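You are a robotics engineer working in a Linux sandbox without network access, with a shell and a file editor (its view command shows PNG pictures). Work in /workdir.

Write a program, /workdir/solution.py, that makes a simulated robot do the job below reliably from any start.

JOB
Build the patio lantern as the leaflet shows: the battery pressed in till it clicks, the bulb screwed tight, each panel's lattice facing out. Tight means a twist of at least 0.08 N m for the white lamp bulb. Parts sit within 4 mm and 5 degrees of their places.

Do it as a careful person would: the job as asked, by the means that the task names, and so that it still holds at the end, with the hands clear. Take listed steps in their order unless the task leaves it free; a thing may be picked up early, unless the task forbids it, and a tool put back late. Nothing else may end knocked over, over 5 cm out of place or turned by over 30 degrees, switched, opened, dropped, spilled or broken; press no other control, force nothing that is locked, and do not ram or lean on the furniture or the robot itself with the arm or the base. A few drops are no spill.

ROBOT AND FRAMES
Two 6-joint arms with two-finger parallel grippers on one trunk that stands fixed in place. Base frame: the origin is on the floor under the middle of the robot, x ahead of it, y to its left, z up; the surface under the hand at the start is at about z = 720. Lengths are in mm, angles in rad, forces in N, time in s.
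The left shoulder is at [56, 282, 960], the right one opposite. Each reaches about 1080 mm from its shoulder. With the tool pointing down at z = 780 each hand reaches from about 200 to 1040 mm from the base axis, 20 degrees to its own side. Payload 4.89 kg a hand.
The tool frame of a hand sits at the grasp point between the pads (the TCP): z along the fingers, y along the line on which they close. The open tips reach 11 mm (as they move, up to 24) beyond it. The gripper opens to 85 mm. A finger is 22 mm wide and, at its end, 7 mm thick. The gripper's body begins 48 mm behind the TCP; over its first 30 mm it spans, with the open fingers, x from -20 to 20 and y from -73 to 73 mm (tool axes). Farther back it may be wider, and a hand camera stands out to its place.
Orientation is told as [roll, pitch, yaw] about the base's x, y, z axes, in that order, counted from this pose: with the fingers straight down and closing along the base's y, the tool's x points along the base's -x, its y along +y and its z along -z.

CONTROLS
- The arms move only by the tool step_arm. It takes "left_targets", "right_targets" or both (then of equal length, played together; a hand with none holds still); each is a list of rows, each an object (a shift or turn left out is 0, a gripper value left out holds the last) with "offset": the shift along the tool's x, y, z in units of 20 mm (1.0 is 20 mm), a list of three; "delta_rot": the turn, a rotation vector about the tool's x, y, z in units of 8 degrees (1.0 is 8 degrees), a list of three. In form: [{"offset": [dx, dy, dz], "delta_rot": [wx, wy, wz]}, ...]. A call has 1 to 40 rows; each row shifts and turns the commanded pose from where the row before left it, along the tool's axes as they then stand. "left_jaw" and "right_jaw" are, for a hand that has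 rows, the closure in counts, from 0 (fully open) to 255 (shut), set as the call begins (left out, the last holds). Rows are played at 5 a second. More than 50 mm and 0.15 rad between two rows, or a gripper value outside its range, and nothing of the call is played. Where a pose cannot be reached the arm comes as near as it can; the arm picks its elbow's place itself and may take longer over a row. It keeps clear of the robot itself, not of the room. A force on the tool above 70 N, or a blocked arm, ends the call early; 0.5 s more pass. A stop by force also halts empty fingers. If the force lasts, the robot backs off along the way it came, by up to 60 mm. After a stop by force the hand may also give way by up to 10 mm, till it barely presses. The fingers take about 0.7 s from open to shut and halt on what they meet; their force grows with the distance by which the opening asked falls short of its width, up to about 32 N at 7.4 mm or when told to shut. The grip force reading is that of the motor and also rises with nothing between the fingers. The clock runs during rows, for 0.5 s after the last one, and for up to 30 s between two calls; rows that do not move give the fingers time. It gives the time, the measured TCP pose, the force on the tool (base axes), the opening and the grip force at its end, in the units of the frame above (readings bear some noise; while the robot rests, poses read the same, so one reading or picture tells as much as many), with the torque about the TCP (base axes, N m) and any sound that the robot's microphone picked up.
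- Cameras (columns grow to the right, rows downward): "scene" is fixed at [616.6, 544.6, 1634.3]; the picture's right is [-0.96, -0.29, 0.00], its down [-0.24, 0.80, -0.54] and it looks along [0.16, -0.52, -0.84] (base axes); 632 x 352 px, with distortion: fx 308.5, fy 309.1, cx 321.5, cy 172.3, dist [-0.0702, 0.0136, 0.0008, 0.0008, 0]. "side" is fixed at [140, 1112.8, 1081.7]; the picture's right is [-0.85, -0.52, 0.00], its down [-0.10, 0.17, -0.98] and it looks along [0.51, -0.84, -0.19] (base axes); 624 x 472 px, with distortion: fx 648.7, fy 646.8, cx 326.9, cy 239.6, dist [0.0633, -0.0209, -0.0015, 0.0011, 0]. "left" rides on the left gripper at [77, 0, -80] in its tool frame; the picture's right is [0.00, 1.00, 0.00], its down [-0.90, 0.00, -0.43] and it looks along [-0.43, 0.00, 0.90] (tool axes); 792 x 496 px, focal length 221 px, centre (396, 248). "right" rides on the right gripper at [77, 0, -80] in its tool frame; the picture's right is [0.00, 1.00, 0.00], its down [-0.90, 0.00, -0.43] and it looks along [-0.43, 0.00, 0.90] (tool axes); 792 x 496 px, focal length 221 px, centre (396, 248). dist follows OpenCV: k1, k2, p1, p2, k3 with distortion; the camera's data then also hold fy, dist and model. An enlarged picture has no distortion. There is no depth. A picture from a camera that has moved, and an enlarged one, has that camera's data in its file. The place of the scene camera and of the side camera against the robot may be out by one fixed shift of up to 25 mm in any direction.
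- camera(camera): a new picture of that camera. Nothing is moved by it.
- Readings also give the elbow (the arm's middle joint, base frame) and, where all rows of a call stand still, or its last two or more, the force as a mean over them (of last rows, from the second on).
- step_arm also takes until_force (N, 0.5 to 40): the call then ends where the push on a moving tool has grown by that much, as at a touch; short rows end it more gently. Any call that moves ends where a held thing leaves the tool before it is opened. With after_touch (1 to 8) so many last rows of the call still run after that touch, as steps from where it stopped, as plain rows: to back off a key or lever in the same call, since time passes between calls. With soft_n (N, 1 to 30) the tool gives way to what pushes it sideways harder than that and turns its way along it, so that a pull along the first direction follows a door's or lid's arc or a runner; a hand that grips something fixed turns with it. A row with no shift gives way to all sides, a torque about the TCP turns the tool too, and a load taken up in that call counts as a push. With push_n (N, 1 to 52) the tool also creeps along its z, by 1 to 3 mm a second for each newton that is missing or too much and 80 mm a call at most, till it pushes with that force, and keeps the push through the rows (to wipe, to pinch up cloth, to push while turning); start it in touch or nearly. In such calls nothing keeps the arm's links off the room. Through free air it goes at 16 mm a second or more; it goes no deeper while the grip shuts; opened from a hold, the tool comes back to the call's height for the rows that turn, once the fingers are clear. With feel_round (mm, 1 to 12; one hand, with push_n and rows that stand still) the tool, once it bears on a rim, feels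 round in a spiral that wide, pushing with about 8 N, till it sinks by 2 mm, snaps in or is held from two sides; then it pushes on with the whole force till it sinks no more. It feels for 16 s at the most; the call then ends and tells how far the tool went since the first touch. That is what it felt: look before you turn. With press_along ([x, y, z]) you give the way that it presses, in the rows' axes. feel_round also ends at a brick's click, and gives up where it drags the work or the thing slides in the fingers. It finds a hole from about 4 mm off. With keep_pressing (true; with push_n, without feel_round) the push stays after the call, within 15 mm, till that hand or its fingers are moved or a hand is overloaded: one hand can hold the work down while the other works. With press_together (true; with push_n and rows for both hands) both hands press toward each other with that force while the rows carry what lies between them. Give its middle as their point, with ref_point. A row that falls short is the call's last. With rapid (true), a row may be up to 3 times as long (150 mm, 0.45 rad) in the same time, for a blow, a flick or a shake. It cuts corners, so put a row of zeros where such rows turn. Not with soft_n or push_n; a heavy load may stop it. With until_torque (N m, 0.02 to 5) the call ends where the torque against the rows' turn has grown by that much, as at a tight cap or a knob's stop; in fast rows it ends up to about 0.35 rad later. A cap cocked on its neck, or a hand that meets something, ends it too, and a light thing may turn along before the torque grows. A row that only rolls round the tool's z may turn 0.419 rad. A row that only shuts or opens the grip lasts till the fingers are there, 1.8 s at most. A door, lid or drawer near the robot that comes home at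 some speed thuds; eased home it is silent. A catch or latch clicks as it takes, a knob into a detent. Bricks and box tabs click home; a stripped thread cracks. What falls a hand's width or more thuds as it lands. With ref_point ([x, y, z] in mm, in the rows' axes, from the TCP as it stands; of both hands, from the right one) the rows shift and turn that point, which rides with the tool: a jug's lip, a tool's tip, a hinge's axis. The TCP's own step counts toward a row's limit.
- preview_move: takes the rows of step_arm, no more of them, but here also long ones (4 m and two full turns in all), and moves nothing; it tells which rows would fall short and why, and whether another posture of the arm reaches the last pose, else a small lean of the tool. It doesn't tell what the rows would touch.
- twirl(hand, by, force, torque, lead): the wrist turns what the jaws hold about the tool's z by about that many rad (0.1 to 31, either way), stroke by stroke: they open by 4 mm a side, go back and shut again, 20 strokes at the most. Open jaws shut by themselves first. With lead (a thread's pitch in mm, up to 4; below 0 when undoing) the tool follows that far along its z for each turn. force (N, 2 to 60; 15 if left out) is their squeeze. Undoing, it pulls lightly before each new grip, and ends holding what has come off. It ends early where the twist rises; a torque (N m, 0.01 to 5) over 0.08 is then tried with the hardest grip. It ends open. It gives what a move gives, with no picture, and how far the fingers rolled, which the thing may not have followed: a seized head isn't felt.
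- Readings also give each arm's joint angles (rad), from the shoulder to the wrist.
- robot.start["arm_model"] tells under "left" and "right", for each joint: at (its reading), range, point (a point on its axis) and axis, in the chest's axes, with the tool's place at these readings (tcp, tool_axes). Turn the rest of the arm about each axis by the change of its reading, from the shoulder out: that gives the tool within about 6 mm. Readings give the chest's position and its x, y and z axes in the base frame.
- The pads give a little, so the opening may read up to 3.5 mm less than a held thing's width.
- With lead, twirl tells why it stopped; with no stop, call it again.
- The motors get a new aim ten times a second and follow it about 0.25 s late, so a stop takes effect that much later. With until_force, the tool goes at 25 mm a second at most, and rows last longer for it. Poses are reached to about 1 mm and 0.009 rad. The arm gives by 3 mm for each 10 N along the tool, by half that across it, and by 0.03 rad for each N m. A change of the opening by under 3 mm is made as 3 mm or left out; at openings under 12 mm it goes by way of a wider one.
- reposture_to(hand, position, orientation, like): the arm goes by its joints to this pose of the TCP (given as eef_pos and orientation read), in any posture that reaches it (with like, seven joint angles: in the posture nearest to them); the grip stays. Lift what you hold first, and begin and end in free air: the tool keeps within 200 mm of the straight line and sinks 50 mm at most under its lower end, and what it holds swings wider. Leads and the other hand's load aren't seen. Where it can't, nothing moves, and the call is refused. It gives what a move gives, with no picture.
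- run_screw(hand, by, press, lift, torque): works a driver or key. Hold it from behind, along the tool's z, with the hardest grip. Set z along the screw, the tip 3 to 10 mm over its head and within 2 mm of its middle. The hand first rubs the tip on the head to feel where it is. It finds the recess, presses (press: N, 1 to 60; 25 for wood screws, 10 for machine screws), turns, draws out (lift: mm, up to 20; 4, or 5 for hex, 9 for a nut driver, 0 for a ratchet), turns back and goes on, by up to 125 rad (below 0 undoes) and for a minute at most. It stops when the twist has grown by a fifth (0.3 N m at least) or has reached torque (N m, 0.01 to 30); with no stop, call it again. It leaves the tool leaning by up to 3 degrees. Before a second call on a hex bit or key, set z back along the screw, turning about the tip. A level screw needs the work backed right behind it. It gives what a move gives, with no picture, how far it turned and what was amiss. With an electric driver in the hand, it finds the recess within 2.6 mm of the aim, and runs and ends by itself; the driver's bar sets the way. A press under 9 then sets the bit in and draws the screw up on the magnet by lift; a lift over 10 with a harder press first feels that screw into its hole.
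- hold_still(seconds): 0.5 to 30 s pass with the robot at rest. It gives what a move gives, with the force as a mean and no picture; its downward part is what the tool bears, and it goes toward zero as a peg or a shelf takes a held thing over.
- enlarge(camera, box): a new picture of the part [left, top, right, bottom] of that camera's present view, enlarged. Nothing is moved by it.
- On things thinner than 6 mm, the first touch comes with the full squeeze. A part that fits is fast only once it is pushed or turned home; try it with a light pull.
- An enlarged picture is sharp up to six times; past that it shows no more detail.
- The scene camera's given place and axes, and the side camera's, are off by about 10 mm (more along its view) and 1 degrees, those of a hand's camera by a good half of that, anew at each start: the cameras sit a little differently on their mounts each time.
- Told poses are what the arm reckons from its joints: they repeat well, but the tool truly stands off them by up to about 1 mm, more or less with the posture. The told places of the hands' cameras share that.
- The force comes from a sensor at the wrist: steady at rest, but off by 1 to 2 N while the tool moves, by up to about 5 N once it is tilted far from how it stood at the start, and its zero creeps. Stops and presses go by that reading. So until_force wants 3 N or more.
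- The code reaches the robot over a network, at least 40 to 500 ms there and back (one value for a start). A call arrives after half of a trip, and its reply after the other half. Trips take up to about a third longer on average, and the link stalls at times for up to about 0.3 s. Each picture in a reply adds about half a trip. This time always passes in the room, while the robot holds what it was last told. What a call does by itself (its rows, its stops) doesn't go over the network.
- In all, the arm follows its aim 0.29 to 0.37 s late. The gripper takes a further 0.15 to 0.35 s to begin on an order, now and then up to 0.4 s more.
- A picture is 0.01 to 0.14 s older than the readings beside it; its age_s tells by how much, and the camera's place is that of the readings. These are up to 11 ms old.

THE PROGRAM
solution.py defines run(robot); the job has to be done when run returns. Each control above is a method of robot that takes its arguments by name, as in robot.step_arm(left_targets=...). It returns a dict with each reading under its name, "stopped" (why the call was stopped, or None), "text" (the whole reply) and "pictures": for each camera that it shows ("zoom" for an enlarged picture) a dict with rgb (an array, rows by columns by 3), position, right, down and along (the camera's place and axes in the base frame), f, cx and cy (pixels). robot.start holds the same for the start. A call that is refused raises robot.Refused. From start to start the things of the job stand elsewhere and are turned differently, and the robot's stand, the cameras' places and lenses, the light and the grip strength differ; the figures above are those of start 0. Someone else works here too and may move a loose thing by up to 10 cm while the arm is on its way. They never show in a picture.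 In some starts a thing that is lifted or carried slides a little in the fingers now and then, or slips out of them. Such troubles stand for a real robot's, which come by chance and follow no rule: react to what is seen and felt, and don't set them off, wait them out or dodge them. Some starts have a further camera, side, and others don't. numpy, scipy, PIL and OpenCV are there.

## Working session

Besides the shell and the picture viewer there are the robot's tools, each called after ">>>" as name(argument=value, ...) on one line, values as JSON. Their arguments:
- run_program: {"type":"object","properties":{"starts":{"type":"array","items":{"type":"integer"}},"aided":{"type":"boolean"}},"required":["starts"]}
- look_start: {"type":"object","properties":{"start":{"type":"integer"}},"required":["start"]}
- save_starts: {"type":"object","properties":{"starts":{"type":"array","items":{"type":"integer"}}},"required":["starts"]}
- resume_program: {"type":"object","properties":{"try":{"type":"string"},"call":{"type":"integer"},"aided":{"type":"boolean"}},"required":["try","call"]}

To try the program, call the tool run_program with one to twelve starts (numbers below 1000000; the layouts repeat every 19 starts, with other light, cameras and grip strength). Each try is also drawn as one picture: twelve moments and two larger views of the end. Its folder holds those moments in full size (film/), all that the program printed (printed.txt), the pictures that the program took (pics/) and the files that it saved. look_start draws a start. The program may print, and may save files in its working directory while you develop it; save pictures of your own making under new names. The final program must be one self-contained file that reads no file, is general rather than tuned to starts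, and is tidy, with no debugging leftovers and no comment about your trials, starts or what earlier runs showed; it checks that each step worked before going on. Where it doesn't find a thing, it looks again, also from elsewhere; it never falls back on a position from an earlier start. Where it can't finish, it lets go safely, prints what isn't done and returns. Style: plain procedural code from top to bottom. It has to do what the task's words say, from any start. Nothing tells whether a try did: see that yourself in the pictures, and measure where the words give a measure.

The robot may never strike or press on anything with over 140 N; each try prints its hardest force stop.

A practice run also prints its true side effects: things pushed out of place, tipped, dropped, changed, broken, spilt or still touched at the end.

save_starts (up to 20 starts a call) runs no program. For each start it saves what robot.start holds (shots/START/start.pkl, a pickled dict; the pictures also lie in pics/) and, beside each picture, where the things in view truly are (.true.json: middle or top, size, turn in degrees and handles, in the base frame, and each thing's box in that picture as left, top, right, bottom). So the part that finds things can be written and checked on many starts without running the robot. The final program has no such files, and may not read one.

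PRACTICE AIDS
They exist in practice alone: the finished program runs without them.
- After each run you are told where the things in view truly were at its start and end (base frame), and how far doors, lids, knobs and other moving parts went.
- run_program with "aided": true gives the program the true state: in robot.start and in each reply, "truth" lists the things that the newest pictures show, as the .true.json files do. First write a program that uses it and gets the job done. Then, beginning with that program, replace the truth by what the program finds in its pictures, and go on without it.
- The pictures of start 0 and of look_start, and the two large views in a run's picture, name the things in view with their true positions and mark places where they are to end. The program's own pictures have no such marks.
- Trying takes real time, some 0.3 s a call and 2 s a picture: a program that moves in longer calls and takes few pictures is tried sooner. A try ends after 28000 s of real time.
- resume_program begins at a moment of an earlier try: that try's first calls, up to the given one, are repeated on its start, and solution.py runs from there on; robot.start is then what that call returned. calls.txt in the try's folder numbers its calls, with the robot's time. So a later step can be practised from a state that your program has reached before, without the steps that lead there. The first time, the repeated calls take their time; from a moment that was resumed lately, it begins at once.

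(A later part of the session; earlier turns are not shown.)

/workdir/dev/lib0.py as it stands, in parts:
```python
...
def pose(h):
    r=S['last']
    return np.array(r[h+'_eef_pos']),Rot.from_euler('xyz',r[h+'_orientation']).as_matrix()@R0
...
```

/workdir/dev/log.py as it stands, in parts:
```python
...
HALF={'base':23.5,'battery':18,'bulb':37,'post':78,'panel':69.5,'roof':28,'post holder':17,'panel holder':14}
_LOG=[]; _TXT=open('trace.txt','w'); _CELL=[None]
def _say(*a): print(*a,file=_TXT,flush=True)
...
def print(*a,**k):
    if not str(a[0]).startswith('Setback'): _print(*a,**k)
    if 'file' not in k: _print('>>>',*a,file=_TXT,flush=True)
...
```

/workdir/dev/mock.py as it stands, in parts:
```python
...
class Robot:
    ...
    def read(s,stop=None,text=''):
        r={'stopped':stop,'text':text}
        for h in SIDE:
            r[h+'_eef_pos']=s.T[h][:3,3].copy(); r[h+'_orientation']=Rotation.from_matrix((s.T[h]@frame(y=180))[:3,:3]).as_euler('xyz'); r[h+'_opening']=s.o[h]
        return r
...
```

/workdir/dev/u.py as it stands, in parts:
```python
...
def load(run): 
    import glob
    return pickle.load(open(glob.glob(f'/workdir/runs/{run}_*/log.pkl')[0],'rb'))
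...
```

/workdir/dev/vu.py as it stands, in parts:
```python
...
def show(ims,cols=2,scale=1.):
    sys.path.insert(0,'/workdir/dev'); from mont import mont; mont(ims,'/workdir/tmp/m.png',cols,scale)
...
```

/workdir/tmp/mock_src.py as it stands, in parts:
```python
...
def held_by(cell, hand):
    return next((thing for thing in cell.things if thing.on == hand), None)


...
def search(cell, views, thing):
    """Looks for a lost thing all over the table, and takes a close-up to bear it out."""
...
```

```bash
cd /workdir && cat > tmp/a.py <<'E'
exec(open('/workdir/dev/vu.py').read())
ims=[]
for n in (448,449,453,454,457,458):
    c,h,p,T=pickle.load(open(f'/workdir/runs/020_start23/v{n:04d}.pkl','rb'))
    ims.append(np.asarray(p['rgb'],np.uint8))
    print(n,[ (np.round(t['centre'],1).tolist(),t['tilt'],t['yaw']) for k in ('lantern base','grooved post') for t in T[k]])
    print('   ',[ (np.round(t['centre'],1).tolist(),t['tilt'],t['yaw']) for k in ('lattice panel',) for t in T[k]])
show(ims,2,1)
E
python3 tmp/a.py
```

```text
448 [([711.0, -31.0, 743.0], 0, -49.0), ([853.0, -225.0, 858.0], 0, -97.0), ([853.0, -224.0, 990.0], 0, -97.0), ([629.0, -26.0, 993.0], 0, -50.0), ([630.0, -26.0, 850.0], 0, -50.0), ([629.0, -24.0, 835.0], 0, -50.0), ([629.0, -25.0, 812.0], 0, -50.0), ([705.0, -113.0, 812.0], 0, -140.0), ([717.0, 51.0, 812.0], 0, -139.0), ([793.0, -37.0, 812.0], 0, -139.0)]
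    [([764.0, 353.0, 797.0], 3, -22.0), ([765.0, 357.0, 848.0], 0, -22.0), ([765.0, 357.0, 980.0], 0, -22.0), ([778.0, 94.0, 984.0], 0, 94.0), ([757.0, 7.0, 981.0], 0, 131.0), ([755.0, 7.0, 966.0], 0, 131.0), ([745.0, 308.0, 797.0], 7, -22.0), ([719.0, 242.0, 797.0], 3, -22.0), ([696.0, 186.0, 797.0], 3, -22.0)]
449 [([711.0, -31.0, 743.0], 0, -49.0), ([853.0, -225.0, 858.0], 0, -97.0), ([853.0, -224.0, 990.0], 0, -97.0), ([629.0, -26.0, 993.0], 0, -50.0), ([630.0, -26.0, 850.0], 0, -50.0), ([629.0, -24.0, 835.0], 0, -50.0), ([629.0, -25.0, 812.0], 0, -50.0), ([705.0, -113.0, 812.0], 0, -140.0), ([717.0, 51.0, 812.0], 0, -139.0), ([793.0, -37.0, 812.0], 0, -139.0)]
    [([764.0, 353.0, 797.0], 3, -22.0), ([765.0, 357.0, 848.0], 0, -22.0), ([765.0, 357.0, 980.0], 0, -22.0), ([778.0, 94.0, 984.0], 0, 94.0), ([757.0, 7.0, 981.0], 0, 131.0), ([755.0, 7.0, 966.0], 0, 131.0), ([745.0, 308.0, 797.0], 7, -22.0), ([719.0, 242.0, 797.0], 3, -22.0), ([696.0, 186.0, 797.0], 3, -22.0)]
453 [([711.0, -31.0, 743.0], 0, -49.0), ([853.0, -225.0, 858.0], 0, -97.0), ([853.0, -224.0, 990.0], 0, -97.0), ([629.0, -26.0, 993.0], 0, -50.0), ([630.0, -26.0, 850.0], 0, -50.0), ([629.0, -24.0, 835.0], 0, -50.0), ([629.0, -25.0, 812.0], 0, -50.0), ([705.0, -113.0, 812.0], 0, -140.0), ([714.0, 55.0, 812.0], 5, -139.0), ([797.0, -41.0, 813.0], 5, -139.0)]
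    [([765.0, 357.0, 980.0], 0, -22.0), ([778.0, 94.0, 984.0], 0, 94.0), ([757.0, 7.0, 981.0], 0, 131.0), ([756.0, 6.0, 965.0], 0, 132.0), ([756.0, 6.0, 947.0], 0, 132.0), ([757.0, 6.0, 825.0], 0, 132.0), ([745.0, 308.0, 797.0], 7, -22.0), ([719.0, 242.0, 797.0], 3, -22.0), ([696.0, 186.0, 797.0], 3, -22.0)]
454 [([711.0, -31.0, 743.0], 0, -49.0), ([853.0, -225.0, 858.0], 0, -97.0), ([853.0, -224.0, 990.0], 0, -97.0), ([629.0, -26.0, 993.0], 0, -50.0), ([630.0, -26.0, 850.0], 0, -50.0), ([629.0, -24.0, 835.0], 0, -50.0), ([629.0, -25.0, 812.0], 0, -50.0), ([705.0, -113.0, 812.0], 0, -140.0), ([714.0, 55.0, 812.0], 5, -139.0), ([797.0, -41.0, 813.0], 5, -139.0)]
    [([765.0, 357.0, 980.0], 0, -22.0), ([778.0, 94.0, 984.0], 0, 94.0), ([757.0, 7.0, 981.0], 0, 131.0), ([756.0, 6.0, 965.0], 0, 132.0), ([756.0, 6.0, 947.0], 0, 132.0), ([757.0, 6.0, 825.0], 0, 132.0), ([745.0, 308.0, 797.0], 7, -22.0), ([719.0, 242.0, 797.0], 3, -22.0), ([696.0, 186.0, 797.0], 3, -22.0)]
457 [([711.0, -31.0, 743.0], 0, -49.0), ([853.0, -225.0, 858.0], 0, -97.0), ([853.0, -224.0, 990.0], 0, -97.0), ([629.0, -26.0, 993.0], 0, -50.0), ([630.0, -26.0, 850.0], 0, -50.0), ([629.0, -24.0, 835.0], 0, -50.0), ([629.0, -25.0, 812.0], 0, -50.0), ([705.0, -113.0, 812.0], 0, -140.0), ([714.0, 55.0, 813.0], 4, -139.0), ([797.0, -41.0, 813.0], 4, -139.0)]
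    [([765.0, 357.0, 980.0], 0, -22.0), ([778.0, 94.0, 984.0], 0, 94.0), ([757.0, 7.0, 981.0], 0, 131.0), ([756.0, 6.0, 965.0], 0, 132.0), ([756.0, 6.0, 947.0], 0, 132.0), ([757.0, 6.0, 825.0], 0, 132.0), ([745.0, 308.0, 797.0], 7, -22.0), ([719.0, 242.0, 797.0], 3, -22.0), ([696.0, 186.0, 797.0], 3, -22.0)]
458 [([711.0, -31.0, 743.0], 0, -49.0), ([853.0, -225.0, 858.0], 0, -97.0), ([853.0, -224.0, 990.0], 0, -97.0), ([629.0, -26.0, 993.0], 0, -50.0), ([630.0, -26.0, 850.0], 0, -50.0), ([629.0, -24.0, 835.0], 0, -50.0), ([629.0, -25.0, 812.0], 0, -50.0), ([705.0, -113.0, 812.0], 0, -140.0), ([714.0, 55.0, 813.0], 4, -139.0), ([797.0, -41.0, 813.0], 4, -139.0)]
    [([765.0, 357.0, 980.0], 0, -22.0), ([778.0, 94.0, 984.0], 0, 94.0), ([757.0, 7.0, 981.0], 0, 131.0), ([756.0, 6.0, 965.0], 0, 132.0), ([756.0, 6.0, 947.0], 0, 132.0), ([757.0, 6.0, 825.0], 0, 132.0), ([745.0, 308.0, 797.0], 7, -22.0), ([719.0, 242.0, 797.0], 3, -22.0), ([696.0, 186.0, 797.0], 3, -22.0)]
```

View /workdir/tmp/m.png

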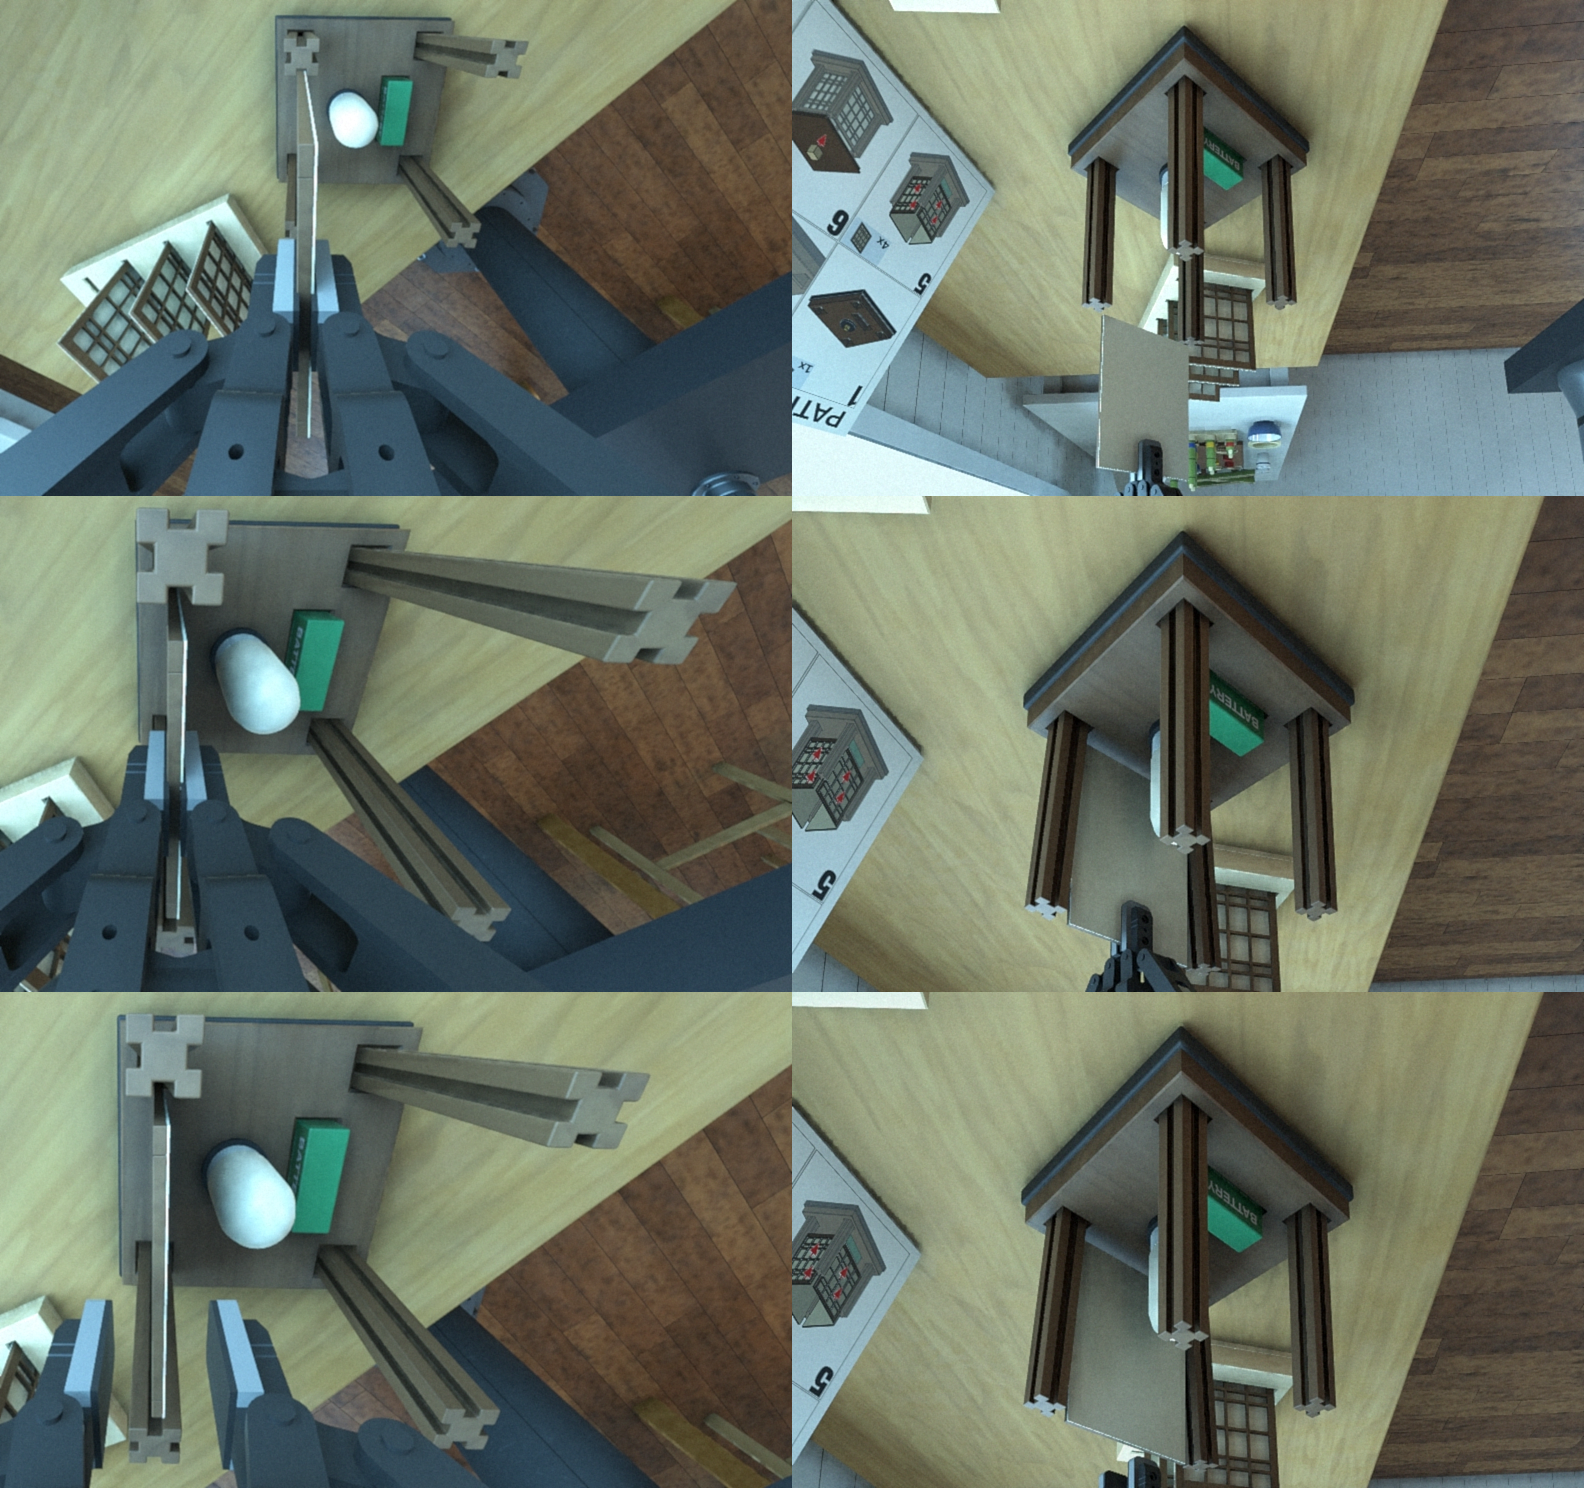

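```bash
cd /workdir && cat > tmp/st.py <<'E'
import re,glob,pickle,numpy as np
exec(open('/workdir/dev/vu.py').read())
rows=[]
for f in sorted(glob.glob('/workdir/runs/0[12][0789]_start*/trace.txt')):
    if '/010_' in f: continue
    L=open(f).read().split('\n')
    last=None
    for i,l in enumerate(L):
        m=re.match(r'\s+fit \[(\d+), (\d+)\] panel ([\d.]+) d=\[(.*?)\] yaw=(\S+)',l)
        if m and 'base' in L[i+1]:
            b=re.search(r'd=\[(.*?)\] yaw=(\S+)',L[i+1])
            last=(int(m[1]),np.array(m[4].split(),float)-np.array(b[1].split(),float),float(m[5])-float(b[2]),float(m[3]))
        if 'insert/lower_in/glide' in l and "'until_force': 4" in l and 'HELD panel' in l and last:
            n=int(l.split()[0])
            if n-last[0]<5:
                try: c,h,p,T=pickle.load(open(f.replace('trace.txt',f'v{last[0]:04d}.pkl'),'rb'))
                except Exception as e: continue
                t=held_by(c,h)
                nxt=L[i+1]
                rows.append((f.split('/')[3],last[0],t.pose[:3,:3].T@last[1],(last[2]+90)%180-90,last[3],'stopped' in l,re.search(r'\[[^\[]*\] F',nxt)[0] if ' F ' in nxt else ''))
            last=None
E=np.array([r[2] for r in rows]); print(len(rows),E.mean(0),E.std(0),np.std([r[3] for r in rows]))
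for r in sorted(rows,key=lambda r:-abs(r[2][0]))[:14]: print(r)
print()
for r in rows:
    if r[5]: print(r)
E
python3 tmp/st.py; du -sh runs; df -h /workdir | tail -1
```

```text
148 [ 0.44  0.15 -0.32] [0.96 0.55 0.57] 12.976835063495146
('018_start14', 361, array([-2.69,  0.09, -1.4 ]), -0.09999999999999432, 0.82, False, '[751.4   6.5 903.5] F')
('017_start12', 293, array([ 2.42,  0.82, -0.89]), 0.7999999999999972, 0.9, False, '[ 754.9 -106.   887.6] F')
('020_start23', 569, array([ 2.34, -0.05, -0.6 ]), 0.29999999999999716, 0.96, True, '')
('020_start17', 426, array([2.11, 0.08, 0.99]), -0.29999999999999716, 0.9, False, '[699.9  17.1 885.4] F')
('017_start1', 294, array([ 2.07, -1.01, -0.11]), 0.09999999999999432, 0.98, False, '[763.2  52.3 883.1] F')
('020_start14', 473, array([1.95, 0.43, 0.8 ]), 0.29999999999999716, 0.8, False, '[639.6  37.2 886. ] F')
('020_start14', 422, array([ 1.91, -0.28, -1.2 ]), 0.0, 0.93, False, '[680.8 -34.6 890.8] F')
('017_start9', 360, array([ 1.9 , -0.43, -1.59]), -0.5, 0.9, False, '[801.6  96.4 883.2] F')
('020_start14', 374, array([-1.89,  0.18, -1.1 ]), -0.29999999999999716, 0.92, False, '[709.6  78.  890.7] F')
('017_start6', 374, array([ 1.84,  0.13, -0.89]), 0.20000000000000284, 0.89, False, '[678.   68.1 884.5] F')
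('020_start23', 559, array([ 1.82, -0.65, -0.31]), -0.5, 0.96, True, '')
('020_start23', 622, array([ 1.81,  0.42, -0.4 ]), 0.0, 0.97, True, '')
('020_start23', 666, array([ 1.79, -0.21, -0.31]), 0.09999999999999432, 0.97, True, '')
('020_start23', 903, array([ 1.76,  0.19, -0.39]), 0.0, 0.96, True, '')

('020_start16', 561, array([0.41, 0.86, 0.4 ]), 0.5999999999999943, 0.97, True, '')
('020_start16', 571, array([ 0.57,  0.53, -0.7 ]), 0.29999999999999716, 0.94, True, '')
('020_start16', 581, array([ 1.03,  0.17, -0.5 ]), 0.7999999999999972, 0.97, True, '')
('020_start16', 608, array([ 0.38,  0.55, -0.3 ]), 0.09999999999999432, 0.96, True, '')
('020_start16', 618, array([ 0.83,  0.2 , -0.6 ]), 0.20000000000000284, 0.95, True, '')
('020_start16', 628, array([ 1.3 ,  0.63, -0.6 ]), 0.09999999999999432, 0.94, True, '')
('020_start16', 640, array([0.79, 0.6 , 0.2 ]), 0.09999999999999432, 0.97, True, '')
('020_start16', 650, array([ 0.32,  0.87, -0.7 ]), 0.09999999999999432, 0.91, True, '')
('020_start16', 660, array([ 0.87,  1.19, -0.6 ]), 0.09999999999999432, 0.95, True, '')
('020_start16', 673, array([ 0.8,  0.7, -0.3]), 0.0, 0.94, True, '')
('020_start16', 683, array([1.27, 0.44, 0.11]), 0.09999999999999432, 0.95, True, '')
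('020_start16', 693, array([ 0.37,  0.56, -0.3 ]), 0.5999999999999943, 0.95, True, '')
('020_start16', 718, array([ 0.69,  0.61, -0.4 ]), 0.29999999999999716, 0.97, True, '')
('020_start16', 731, array([ 1.15,  0.36, -0.2 ]), 0.7999999999999972, 0.92, True, '')
('020_start16', 741, array([0.81, 0.81, 0.11]), 0.7000000000000028, 0.99, True, '')
('020_start16', 753, array([ 0.8,  0.7, -0.2]), 0.7000000000000028, 0.98, True, '')
('020_start16', 763, array([1.17, 0.46, 0.19]), 0.7000000000000028, 0.95, True, '')
('020_start16', 773, array([ 0.11,  0.09, -0.3 ]), 0.7000000000000028, 0.96, True, '')
('020_start16', 785, array([ 0.52,  0.94, -0.1 ]), 0.7000000000000028, 0.94, True, '')
('020_start16', 795, array([ 0.8,  0.7, -0.6]), 0.7999999999999972, 0.98, True, '')
('020_start16', 808, array([0.34, 0.26, 0.2 ]), 0.20000000000000284, 0.96, True, '')
('020_start23', 559, array([ 1.82, -0.65, -0.31]), -0.5, 0.96, True, '')
('020_start23', 569, array([ 2.34, -0.05, -0.6 ]), 0.29999999999999716, 0.96, True, '')
('020_start23', 585, array([ 1.66, -0.37,  0.1 ]), 0.09999999999999432, 0.97, True, '')
('020_start23', 611, array([ 0.71,  0.05, -0.3 ]), 0.29999999999999716, 0.96, True, '')
('020_start23', 622, array([ 1.81,  0.42, -0.4 ]), 0.0, 0.97, True, '')
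('020_start23', 632, array([ 1.36, -0.11, -0.2 ]), -0.09999999999999432, 0.92, True, '')
('020_start23', 645, array([ 1.42, -0.04, -0.5 ]), 0.20000000000000284, 0.96, True, '')
('020_start23', 656, array([ 1.36, -0.12, -0.2 ]), 0.09999999999999432, 0.97, True, '')
('020_start23', 666, array([ 1.79, -0.21, -0.31]), 0.09999999999999432, 0.97, True, '')
('020_start23', 770, array([ 1.04,  0.29, -0.  ]), 0.0, 0.97, True, '')
('020_start23', 780, array([1.53, 0.39, 0.  ]), -0.09999999999999432, 0.97, True, '')
('020_start23', 790, array([ 1.6 ,  0.46, -0.01]), 0.4000000000000057, 0.98, True, '')
('020_start23', 811, array([ 1.56, -0.03,  0.2 ]), -0.09999999999999432, 0.97, True, '')
('020_start23', 821, array([1.27, 0.08, 0.2 ]), 0.20000000000000284, 0.96, True, '')
('020_start23', 832, array([ 1.36, -0.26,  0.8 ]), -0.09999999999999432, 0.97, True, '')
('020_start23', 845, array([ 1.35,  0.02, -0.1 ]), 0.20000000000000284, 0.96, True, '')
('020_start23', 856, array([ 1.56, -0.03,  0.3 ]), -0.29999999999999716, 0.97, True, '')
('020_start23', 866, array([1.3 , 0.73, 0.4 ]), 0.20000000000000284, 0.98, True, '')
('020_start23', 893, array([ 0.3 , -0.26, -0.3 ]), -0.4000000000000057, 0.97, True, '')
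('020_start23', 903, array([ 1.76,  0.19, -0.39]), 0.0, 0.96, True, '')
13G	runs
/dev/vda        252G   14G   68G  18% /
```

```bash
cd /workdir && awk '/^[0-9]+ /{n=$1} n>=462&&n<=562' runs/020_start23/trace.txt | grep -v -e 'vote' -e 'enlarge' -e '^  [a-z]' -e mount | cut -c1-210
```

```text
462 t=1210 l look_round/look_round/travel 40  [ 740.9   75.9 1003.3] F [ 0.1 -0.9  0. ] o 26.1  
463 t=1216 l look_round/look_round/travel 24  [ 718.   112.9 1020. ] F [-0.7 -2.1 -0.6] o 26.1  
465 t=1221 l look_round/look_round/travel 17  [ 627.4    9.5 1019.4] F [-0.8 -1.4  0.2] o 26.1  
467 t=1227 l look_round/look_round/travel 24  [ 697.7  -74.9 1019.4] F [ 0.9  0.1 -0.2] o 26.1  
469 t=1234 l look_round/look_round/travel 27  [ 763.    28.3 1059.8] F [ 0.5  0.3 -0.5] o 26.1  
      look_round panel None [732.7  30.5 751.9] [-7.6 -6.5 -0.8] d=[-77.1 -20.4 -78.4] yaw=177.3 tilt=94.4/0 cpu 6
>>> Setback: the panel cannot be got hold of.
>>> Setback: the panel cannot be got hold of.
472 t=1245 l look_round/look_round/travel 16  [ 629.6 -284.  1021.2] F [-1.3 -1.4 -0.1] o 26.1  
474 t=1252 l look_round/look_round/travel 25  [ 518.8 -367.8 1020.5] F [-0.4 -1.5 -0.1] o 26.1  
476 t=1254 l look_round/look_round/travel 8  [ 534.7 -247.7 1060.7] F [0.5 0.1 0.6] o 26.1  
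      look_round roof None [ 666.5 -389.6  720. ] [-0. -0. 10.] d=[ 0.5  0.3 -0. ] yaw=0.2 tilt=0.1/0 cpu 7
479 t=1267 l find/man_lookout/travel 18  [ 620.   201.4 1229.5] F [ 0.3 -0.4  0.3] o 26.1  
480 t=1270 r find/man_lookout/travel 14  [ 620.2 -200.4 1230.5] F [-0.1 -0.1  1.2] o 41.9  
      cand 481 base 0.84 d=[1.4 1.  0.5] yaw=-0.4 tilt=0.0/0
      cand 481 base 0.84 d=[1.4 1.  0.5] yaw=-0.4 tilt=0.0/0
      cand 481 base 0.45 d=[ 77.4 -80.8   0.5] yaw=4.4 tilt=0.0/0
      cand 481 base 0.40 d=[ 23.5 -21.5   0.5] yaw=179.2 tilt=0.0/0
      cand 481 base 0.37 d=[ 55.9 -75.8   0.5] yaw=-14.0 tilt=0.0/0
      cand 482 base 0.79 d=[-0.2 -0.3  0.5] yaw=-0.0 tilt=0.0/0
      cand 482 base 0.77 d=[-0.3 -0.2  0.5] yaw=0.0 tilt=0.0/0
      cand 482 base 0.42 d=[316.9 -95.    0.5] yaw=63.1 tilt=0.0/0
      cand 482 base 0.43 d=[398.3 -72.1   0.5] yaw=-31.7 tilt=0.0/0
      cand 482 base 0.43 d=[380.1 -73.9   0.5] yaw=-31.9 tilt=0.0/0
      cand 483 base 0.80 d=[1.1 1.2 0.5] yaw=-0.1 tilt=0.0/0
      cand 481 leaflet 0.88 d=[ 1.2 -1.7  0. ] yaw=-0.2 tilt=30.0/0
      cand 481 leaflet 0.59 d=[-13.4 103.6   0. ] yaw=-0.0 tilt=30.0/0
      cand 481 leaflet 0.73 d=[-4.5 -1.7  0. ] yaw=1.4 tilt=30.0/0
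      cand 481 leaflet 0.88 d=[ 1.3 -1.9  0. ] yaw=-0.1 tilt=30.0/0
      cand 481 leaflet 0.43 d=[-440.3  154.9    0. ] yaw=-7.9 tilt=30.0/0
      cand 482 leaflet 1.00 d=[-0.2  1.5  0. ] yaw=-0.0 tilt=30.0/0
      cand 482 leaflet 0.74 d=[  15.6 -110.1   -0. ] yaw=0.0 tilt=30.0/0
      cand 482 leaflet 0.52 d=[22.6  9.4  0. ] yaw=-0.7 tilt=30.0/0
      cand 482 leaflet 0.44 d=[-53.9 -17.9   0. ] yaw=-2.6 tilt=30.0/0
      cand 482 leaflet 0.73 d=[  3.6 -25.5   0. ] yaw=-0.0 tilt=30.0/0
      cand 484 leaflet 0.99 d=[-4.6 -0.3  0.1] yaw=-0.0 tilt=30.0/0
      cand 481 panel holder 0.59 d=[ 1.   1.2 -0. ] yaw=0.2 tilt=0.0/0
      cand 481 panel holder 0.42 d=[-21.4 -55.1  -0. ] yaw=0.3 tilt=0.0/0
      cand 481 panel holder 0.61 d=[ 1.1  1.3 -0. ] yaw=0.2 tilt=0.0/0
      cand 481 panel holder 0.46 d=[-8.2  2.8 -0. ] yaw=5.1 tilt=0.0/0
      cand 481 panel holder 0.35 d=[24.2 58.7  0. ] yaw=-0.3 tilt=0.0/0
      cand 482 panel holder 0.83 d=[-0.5  1.4 -0. ] yaw=0.0 tilt=0.0/0
      cand 482 panel holder 0.70 d=[-22.9 -54.2  -0. ] yaw=0.0 tilt=0.0/0
      cand 482 panel holder 0.61 d=[-14.6 -24.2  -0. ] yaw=-0.4 tilt=0.0/0
      cand 482 panel holder 0.59 d=[ 7.5 21.3  0. ] yaw=0.1 tilt=0.0/0
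      cand 482 panel holder 0.54 d=[-40.8 -95.8   0. ] yaw=-1.5 tilt=0.0/0
      cand 485 panel holder 0.79 d=[-0.9  0.7 -0.1] yaw=0.1 tilt=0.0/0
      cand 481 post holder 0.83 d=[ 0.4  3.1 -0. ] yaw=-0.3 tilt=0.0/0
      cand 481 post holder 0.64 d=[ 7.  64.6  0. ] yaw=-0.2 tilt=0.0/0
      cand 481 post holder 0.59 d=[ -6.4 -58.2  -0. ] yaw=-0.2 tilt=0.0/0
      cand 481 post holder 0.54 d=[ 2.9 24.4 -0. ] yaw=-0.3 tilt=0.0/0
      cand 481 post holder 0.54 d=[ -2.1 -18.3  -0. ] yaw=-0.3 tilt=0.0/0
      cand 482 post holder 0.93 d=[-0.7  0.6 -0. ] yaw=-0.2 tilt=0.0/0
      cand 482 post holder 0.58 d=[ -7.4 -60.8  -0. ] yaw=-0.1 tilt=0.0/0
      cand 482 post holder 0.63 d=[ 6.  62.1 -0. ] yaw=-0.3 tilt=0.0/0
      cand 482 post holder 0.61 d=[ 1.6 22.1 -0. ] yaw=-0.1 tilt=0.0/0
      cand 482 post holder 0.60 d=[ -3.  -20.9  -0. ] yaw=-0.2 tilt=0.0/0
      cand 486 post holder 0.92 d=[-1.2  0.9 -0.1] yaw=-0.2 tilt=0.0/0
487 t=1311 r look_round/park/travel 14  [ 469.8 -539.8 1079.8] F [ 0.5 -0.1  2.8] o 41.9  
488 t=1315 l look_round/look_round/travel 16  [ 642.    90.8 1020.2] F [-1.3 -1.3 -0.3] o 26.1  
490 t=1319 l look_round/look_round/travel 15  [ 551.3  -13.8 1019.7] F [-0.3 -1.4  0. ] o 26.1  
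492 t=1325 l look_round/look_round/travel 24  [ 641.6 -117.4 1020. ] F [ 0.8 -0.1 -1.2] o 26.1  
494 t=1332 l look_round/look_round/travel 27  [ 706.6  -13.  1060.1] F [ 0.7 -0.3 -0.2] o 26.1  
      look_round panel None [756.3  -1.3 756.1] [ 0.1  0.4 10. ] d=[-0.1 -4.3  0.5] yaw=-0.7 tilt=2.6/0 cpu 6
497 t=1342 l pick_up/reach_for/travel 16 {'left_jaw': 170} [757.8   7.9 939.4] F [0.5 0.1 0.1] o 28.7  
      fit [498] panel 0.91 d=[-0.4 -3.4  0.5] yaw=-0.0 tilt=2.6/0
499 t=1344 l reach_for/go/glide 2  [757.4   9.  925.1] F [ 0.5 -0.2  0.1] o 28.7  
500 t=1346 l go/settle/glide 2  [757.7   6.5 925.4] F [0.2 0.4 0. ] o 28.7  
501 t=1348 l install/pick_up/glide 7 {'until_force': 8} [757.3   5.1 890.2] F [ 0.5 -0.9  0.2] o 28.7  
502 t=1350 l close_on/close_on/set_jaws 2 {'left_jaw': 255} [757.8   5.1 890.1] F [1.1 2.1 0.2] o 4.3  
503 t=1352 l pick_up/go/glide 7  [756.2  -1.  939.8] F [-0.3 -0.2 -1.1] o 4.3 HELD panel d=[1.8 1.8 0.2] tilt=2/1 
504 t=1353 l go/settle/glide 2  [755.9   0.1 940.2] F [ 0.2  0.3 -0.5] o 4.3 HELD panel d=[1.6 1.3 0.6] tilt=1/1 
505 t=1355 l insert/carry/travel 3  [ 756.2   -0.1 1048. ] F [ 0.6 -0.6 -0.1] o 4.3 HELD panel d=[1.9 1.3 0.4] tilt=1/1 
506 t=1356 l insert/carry/travel 2  [ 756.     8.  1045.8] F [ 0.  -0.3 -0.2] o 4.3 HELD panel d=[2.5 1.3 0.2] tilt=2/0 
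507 t=1360 r insert/post_watcher/travel 16  [ 683.  -368.9 1130.4] F [1.8 0.2 5. ] o 41.9  
      fit [508, 509] panel 0.92 d=[-0.2  0.3  2.1] yaw=0.2 tilt=2.1/2
      fit [508, 509] base 0.80 d=[1.  0.8 0.8] yaw=-0.1 tilt=0.0/0
510 t=1364 l insert/line_up/glide 5 {'until_force': 5} [ 756.5    6.9 1030.7] F [ 0.8 -0.1  0.2] o 4.3 HELD panel d=[-1.5  0.3  1.8] tilt=1/0 
      fit [511, 512] panel 0.90 d=[-0.6  0.6  1.2] yaw=0.2 tilt=1.0/1
      fit [511, 512] base 0.82 d=[0.7 1.  0.9] yaw=-0.1 tilt=0.0/0
513 t=1366 l insert/line_up/glide 2 {'until_force': 5} [ 756.4    5.9 1029.8] F [ 0.9 -0.5 -0.8] o 4.3 HELD panel d=[-0.7 -0.2  1.4] tilt=1/0 
      fit [514, 515] panel 0.88 d=[-0.2  0.4  1.5] yaw=0.6 tilt=0.2/1
      fit [514, 515] base 0.83 d=[1.  1.  0.9] yaw=-0.2 tilt=0.0/0
516 t=1369 l insert/line_up/glide 2 {'until_force': 5} [ 756.5    5.9 1029.7] F [ 0.5 -0.8  0. ] o 4.3 HELD panel d=[-0.3 -0.2  1.4] tilt=1/0 
517 t=1371 l insert/lower_in/glide 9 {'until_force': 4} [ 756.8    5.7 1012.1] F [0.5 0.2 0.3] o 4.3 HELD panel d=[ 0.  -0.3  1.8] tilt=1/0 
518 t=1378 l insert/lower_in/glide 27 {'until_force': 8} [757.4   6.  888.7] F [ 0.8 -0.8  0.7] o 4.3 HELD panel d=[ 0.8 -0.3  1.4] tilt=2/0 ["stopped in row 27 (left hand): the force on the tool changed by as 
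      fit [519, 520] panel 0.98 d=[ 0.3 -0.3  1.2] yaw=0.1 tilt=1.4/2
      fit [519, 520] base 0.80 d=[0.8 0.6 0.6] yaw=-0.1 tilt=0.0/0
521 t=1381 l install/let_go/set_jaws 2 {'left_jaw': 176} [757.7   5.8 888.8] F [ 0.8 -0.7 -0.2] o 26.1  
522 t=1383 l let_go/go/glide 5  [757.8   5.8 934. ] F [-0.1  0.1 -0.1] o 26.1  
      fit [523, 524] panel 0.94 d=[-0.1 -0.5  0.2] yaw=0.2 tilt=0.1/1
      fit [523, 524] base 0.75 d=[0.6 0.6 0.5] yaw=-0.1 tilt=0.0/0
>>> Setback: the panel does not sit right.
525 t=1385 l get_clear 2  [757.9   5.7 970.2] F [ 0.5 -0.1 -0.1] o 26.1  
526 t=1388 l pick_up/reach_for/travel 10 {'left_jaw': 170} [738.3 291.1 936.4] F [0.5 0.  0.2] o 28.7  
527 t=1390 l pick_up/reach_for/travel 3 {'until_force': 15} [738.5 291.  912.2] F [ 0.4 -0.3  0.4] o 28.7  
528 t=1392 l travel/settle/glide 2  [737.4 292.5 911.6] F [ 0.5 -0.4  0.1] o 28.7  
      fit [529] panel holder 0.78 d=[ 1.4  0.7 -0.2] yaw=0.1 tilt=0.0/0
      fit [529] panel 0.54 d=[ -3.6 -10.1   0.2] yaw=0.8 tilt=2.8/7
>>> Setback: the panel is not where it was.
530 t=1394 l get_clear 2  [737.1 292.  947.9] F [ 0.8 -0.5 -0.1] o 28.7  
531 t=1398 r look_round/park/travel 16  [ 469.6 -540.1 1080.9] F [0.6 0.2 2.8] o 41.9  
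532 t=1401 l look_round/look_round/travel 11  [ 703.3  401.3 1020.5] F [-1.1 -1.7 -0.4] o 28.7  
534 t=1406 l look_round/look_round/travel 18  [ 613.   297.3 1020. ] F [-0.8 -1.3 -0.2] o 28.7  
536 t=1411 l look_round/look_round/travel 19  [ 703.6  193.8 1019.9] F [ 1.3  0.3 -0.2] o 28.7  
538 t=1418 l look_round/look_round/travel 27  [ 768.9  297.1 1059.3] F [ 0.3  0.1 -0.2] o 28.7  
      look_round panel None [743.  300.2 728. ] [0.4 1.  9.9] d=[ 1.1 -0.6  0.1] yaw=0.4 tilt=6.5/7 cpu 5
541 t=1425 l pick_up/reach_for/travel 5 {'left_jaw': 170} [751.7 319.3 934.6] F [ 0.  -0.4 -0.4] o 28.7  
542 t=1428 l pick_up/reach_for/travel 3 {'until_force': 15} [751.6 319.1 910.7] F [ 0.8 -0.6  0. ] o 28.7  
      fit [543] panel 1.00 d=[ 1.  -0.6  0.1] yaw=0.3 tilt=6.5/7
544 t=1429 l reach_for/go/glide 2  [750.6 317.1 895.5] F [-0.1 -0.1  0.2] o 28.7  
545 t=1432 l install/pick_up/glide 8 {'until_force': 8} [749.1 313.3 860.3] F [0.  0.2 0. ] o 28.7  
546 t=1434 l close_on/close_on/set_jaws 2 {'left_jaw': 255} [749.2 313.6 860.3] F [-1.3 -0.7 -0.1] o 4.3  
547 t=1436 l pick_up/go/glide 7  [743.6 300.6 910.9] F [ 0.2 -0.2 -0.3] o 4.3 HELD panel d=[ 1.  -0.4  0.3] tilt=0/0 
548 t=1438 l insert/carry/travel 4  [ 743.8  300.6 1042.9] F [ 1.4 -0.3 -0.3] o 4.3 HELD panel d=[ 0.2 -0.1  0.3] tilt=0/0 
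549 t=1447 l insert/carry/travel 40  [ 768.    75.1 1046.4] F [ 0.4  0.1 -0.3] o 4.3 HELD panel d=[ 0.  -0.3 -0.2] tilt=1/0 
550 t=1450 l insert/carry/travel 12  [ 755.8    7.5 1043.5] F [ 0.   0.4 -0.2] o 4.3 HELD panel d=[ 0.5 -0.1 -0.1] tilt=1/0 
551 t=1451 l travel/settle/glide 2  [ 755.9    7.4 1045.8] F [ 0.3 -0.1 -0.2] o 4.3 HELD panel d=[ 0.4 -0.4  0.2] tilt=0/0 
552 t=1456 r insert/post_watcher/travel 16  [ 682.6 -369.5 1130.5] F [1.5 0.3 5.9] o 41.9  
      fit [553, 554] panel 0.95 d=[-0.1  1.8  0. ] yaw=0.1 tilt=0.4/0
      fit [553, 554] base 0.81 d=[1.2 0.4 0.6] yaw=-0.2 tilt=0.0/0
555 t=1459 l insert/line_up/glide 5 {'until_force': 5} [ 755.3    6.7 1030. ] F [ 0.4  0.2 -0.3] o 4.3 HELD panel d=[ 0.9  0.9 -0.5] tilt=0/0 
      fit [556, 557] panel 0.97 d=[-0.   1.5  0.7] yaw=-1.0 tilt=0.4/0
      fit [556, 557] base 0.80 d=[1.2 0.6 0.5] yaw=-0.2 tilt=0.1/0
558 t=1461 l insert/line_up/glide 2 {'until_force': 5} [ 755.     6.8 1029. ] F [-0.2 -0.1  0.4] o 4.3 HELD panel d=[1.4 1.4 1.7] tilt=0/0 
      fit [559, 560] panel 0.96 d=[0.4 2.5 0.3] yaw=-0.7 tilt=0.3/0
      fit [559, 560] base 0.79 d=[1.1 0.7 0.6] yaw=-0.2 tilt=0.1/0
561 t=1464 l insert/line_up/glide 2 {'until_force': 5} [ 754.4    6.4 1029. ] F [-0.1  0.7  0. ] o 4.3 HELD panel d=[1.9 1.9 1.3] tilt=0/0 
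562 t=1466 l insert/lower_in/glide 9 {'until_force': 4} [ 754.3    5.8 1024.7] F [0.5 0.1 0.2] o 4.3 HELD panel d=[1.  2.1 1. ] tilt=0/0 ["stopped in row 5 (left hand): the force on the tool changed by as much 
```

```bash
cd /workdir && cat > tmp/a.py <<'E'
exec(open('/workdir/dev/vu.py').read())
ims=[]
for n in (453,457,464,498,508,511,514,519,523,553,556,563):
    try: c,h,p,T=pickle.load(open(f'/workdir/runs/020_start23/v{n:04d}.pkl','rb'))
    except: continue
    if n in (508,514,519,523): ims.append(np.asarray(p['rgb'],np.uint8))
    print(n,[ (np.round(t['centre'],1).tolist(),t['tilt'],t['yaw']) for k in ('grooved post',) for t in T[k] if t['centre'][2]<820 and t['centre'][0]>700 and t['centre'][1]>-60])
show(ims,2,1)
E
python3 tmp/a.py
```

```text
453 [([714.0, 55.0, 812.0], 5, -139.0), ([797.0, -41.0, 813.0], 5, -139.0)]
457 [([714.0, 55.0, 813.0], 4, -139.0), ([797.0, -41.0, 813.0], 4, -139.0)]
464 [([714.0, 55.0, 813.0], 4, -139.0), ([797.0, -41.0, 813.0], 4, -139.0)]
498 [([714.0, 55.0, 813.0], 4, -139.0), ([797.0, -41.0, 813.0], 4, -139.0)]
508 [([798.0, -41.0, 813.0], 5, -139.0), ([717.0, 51.0, 812.0], 0, -140.0), ([799.0, -53.0, 819.0], 13, -140.0)]
511 [([798.0, -41.0, 813.0], 5, -139.0), ([717.0, 51.0, 812.0], 0, -140.0), ([799.0, -53.0, 819.0], 13, -140.0)]
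514 [([798.0, -41.0, 813.0], 5, -139.0), ([717.0, 51.0, 812.0], 0, -140.0), ([799.0, -53.0, 819.0], 13, -140.0)]
519 [([714.0, 56.0, 813.0], 5, -139.0), ([796.0, -47.0, 819.0], 8, -140.0)]
523 [([714.0, 55.0, 813.0], 4, -139.0), ([798.0, -50.0, 819.0], 11, -140.0)]
553 [([714.0, 55.0, 813.0], 4, -139.0), ([798.0, -50.0, 819.0], 11, -140.0)]
556 [([714.0, 55.0, 813.0], 4, -139.0), ([798.0, -50.0, 819.0], 11, -140.0)]
563 [([714.0, 55.0, 812.0], 4, -139.0), ([798.0, -49.0, 819.0], 10, -140.0)]
```

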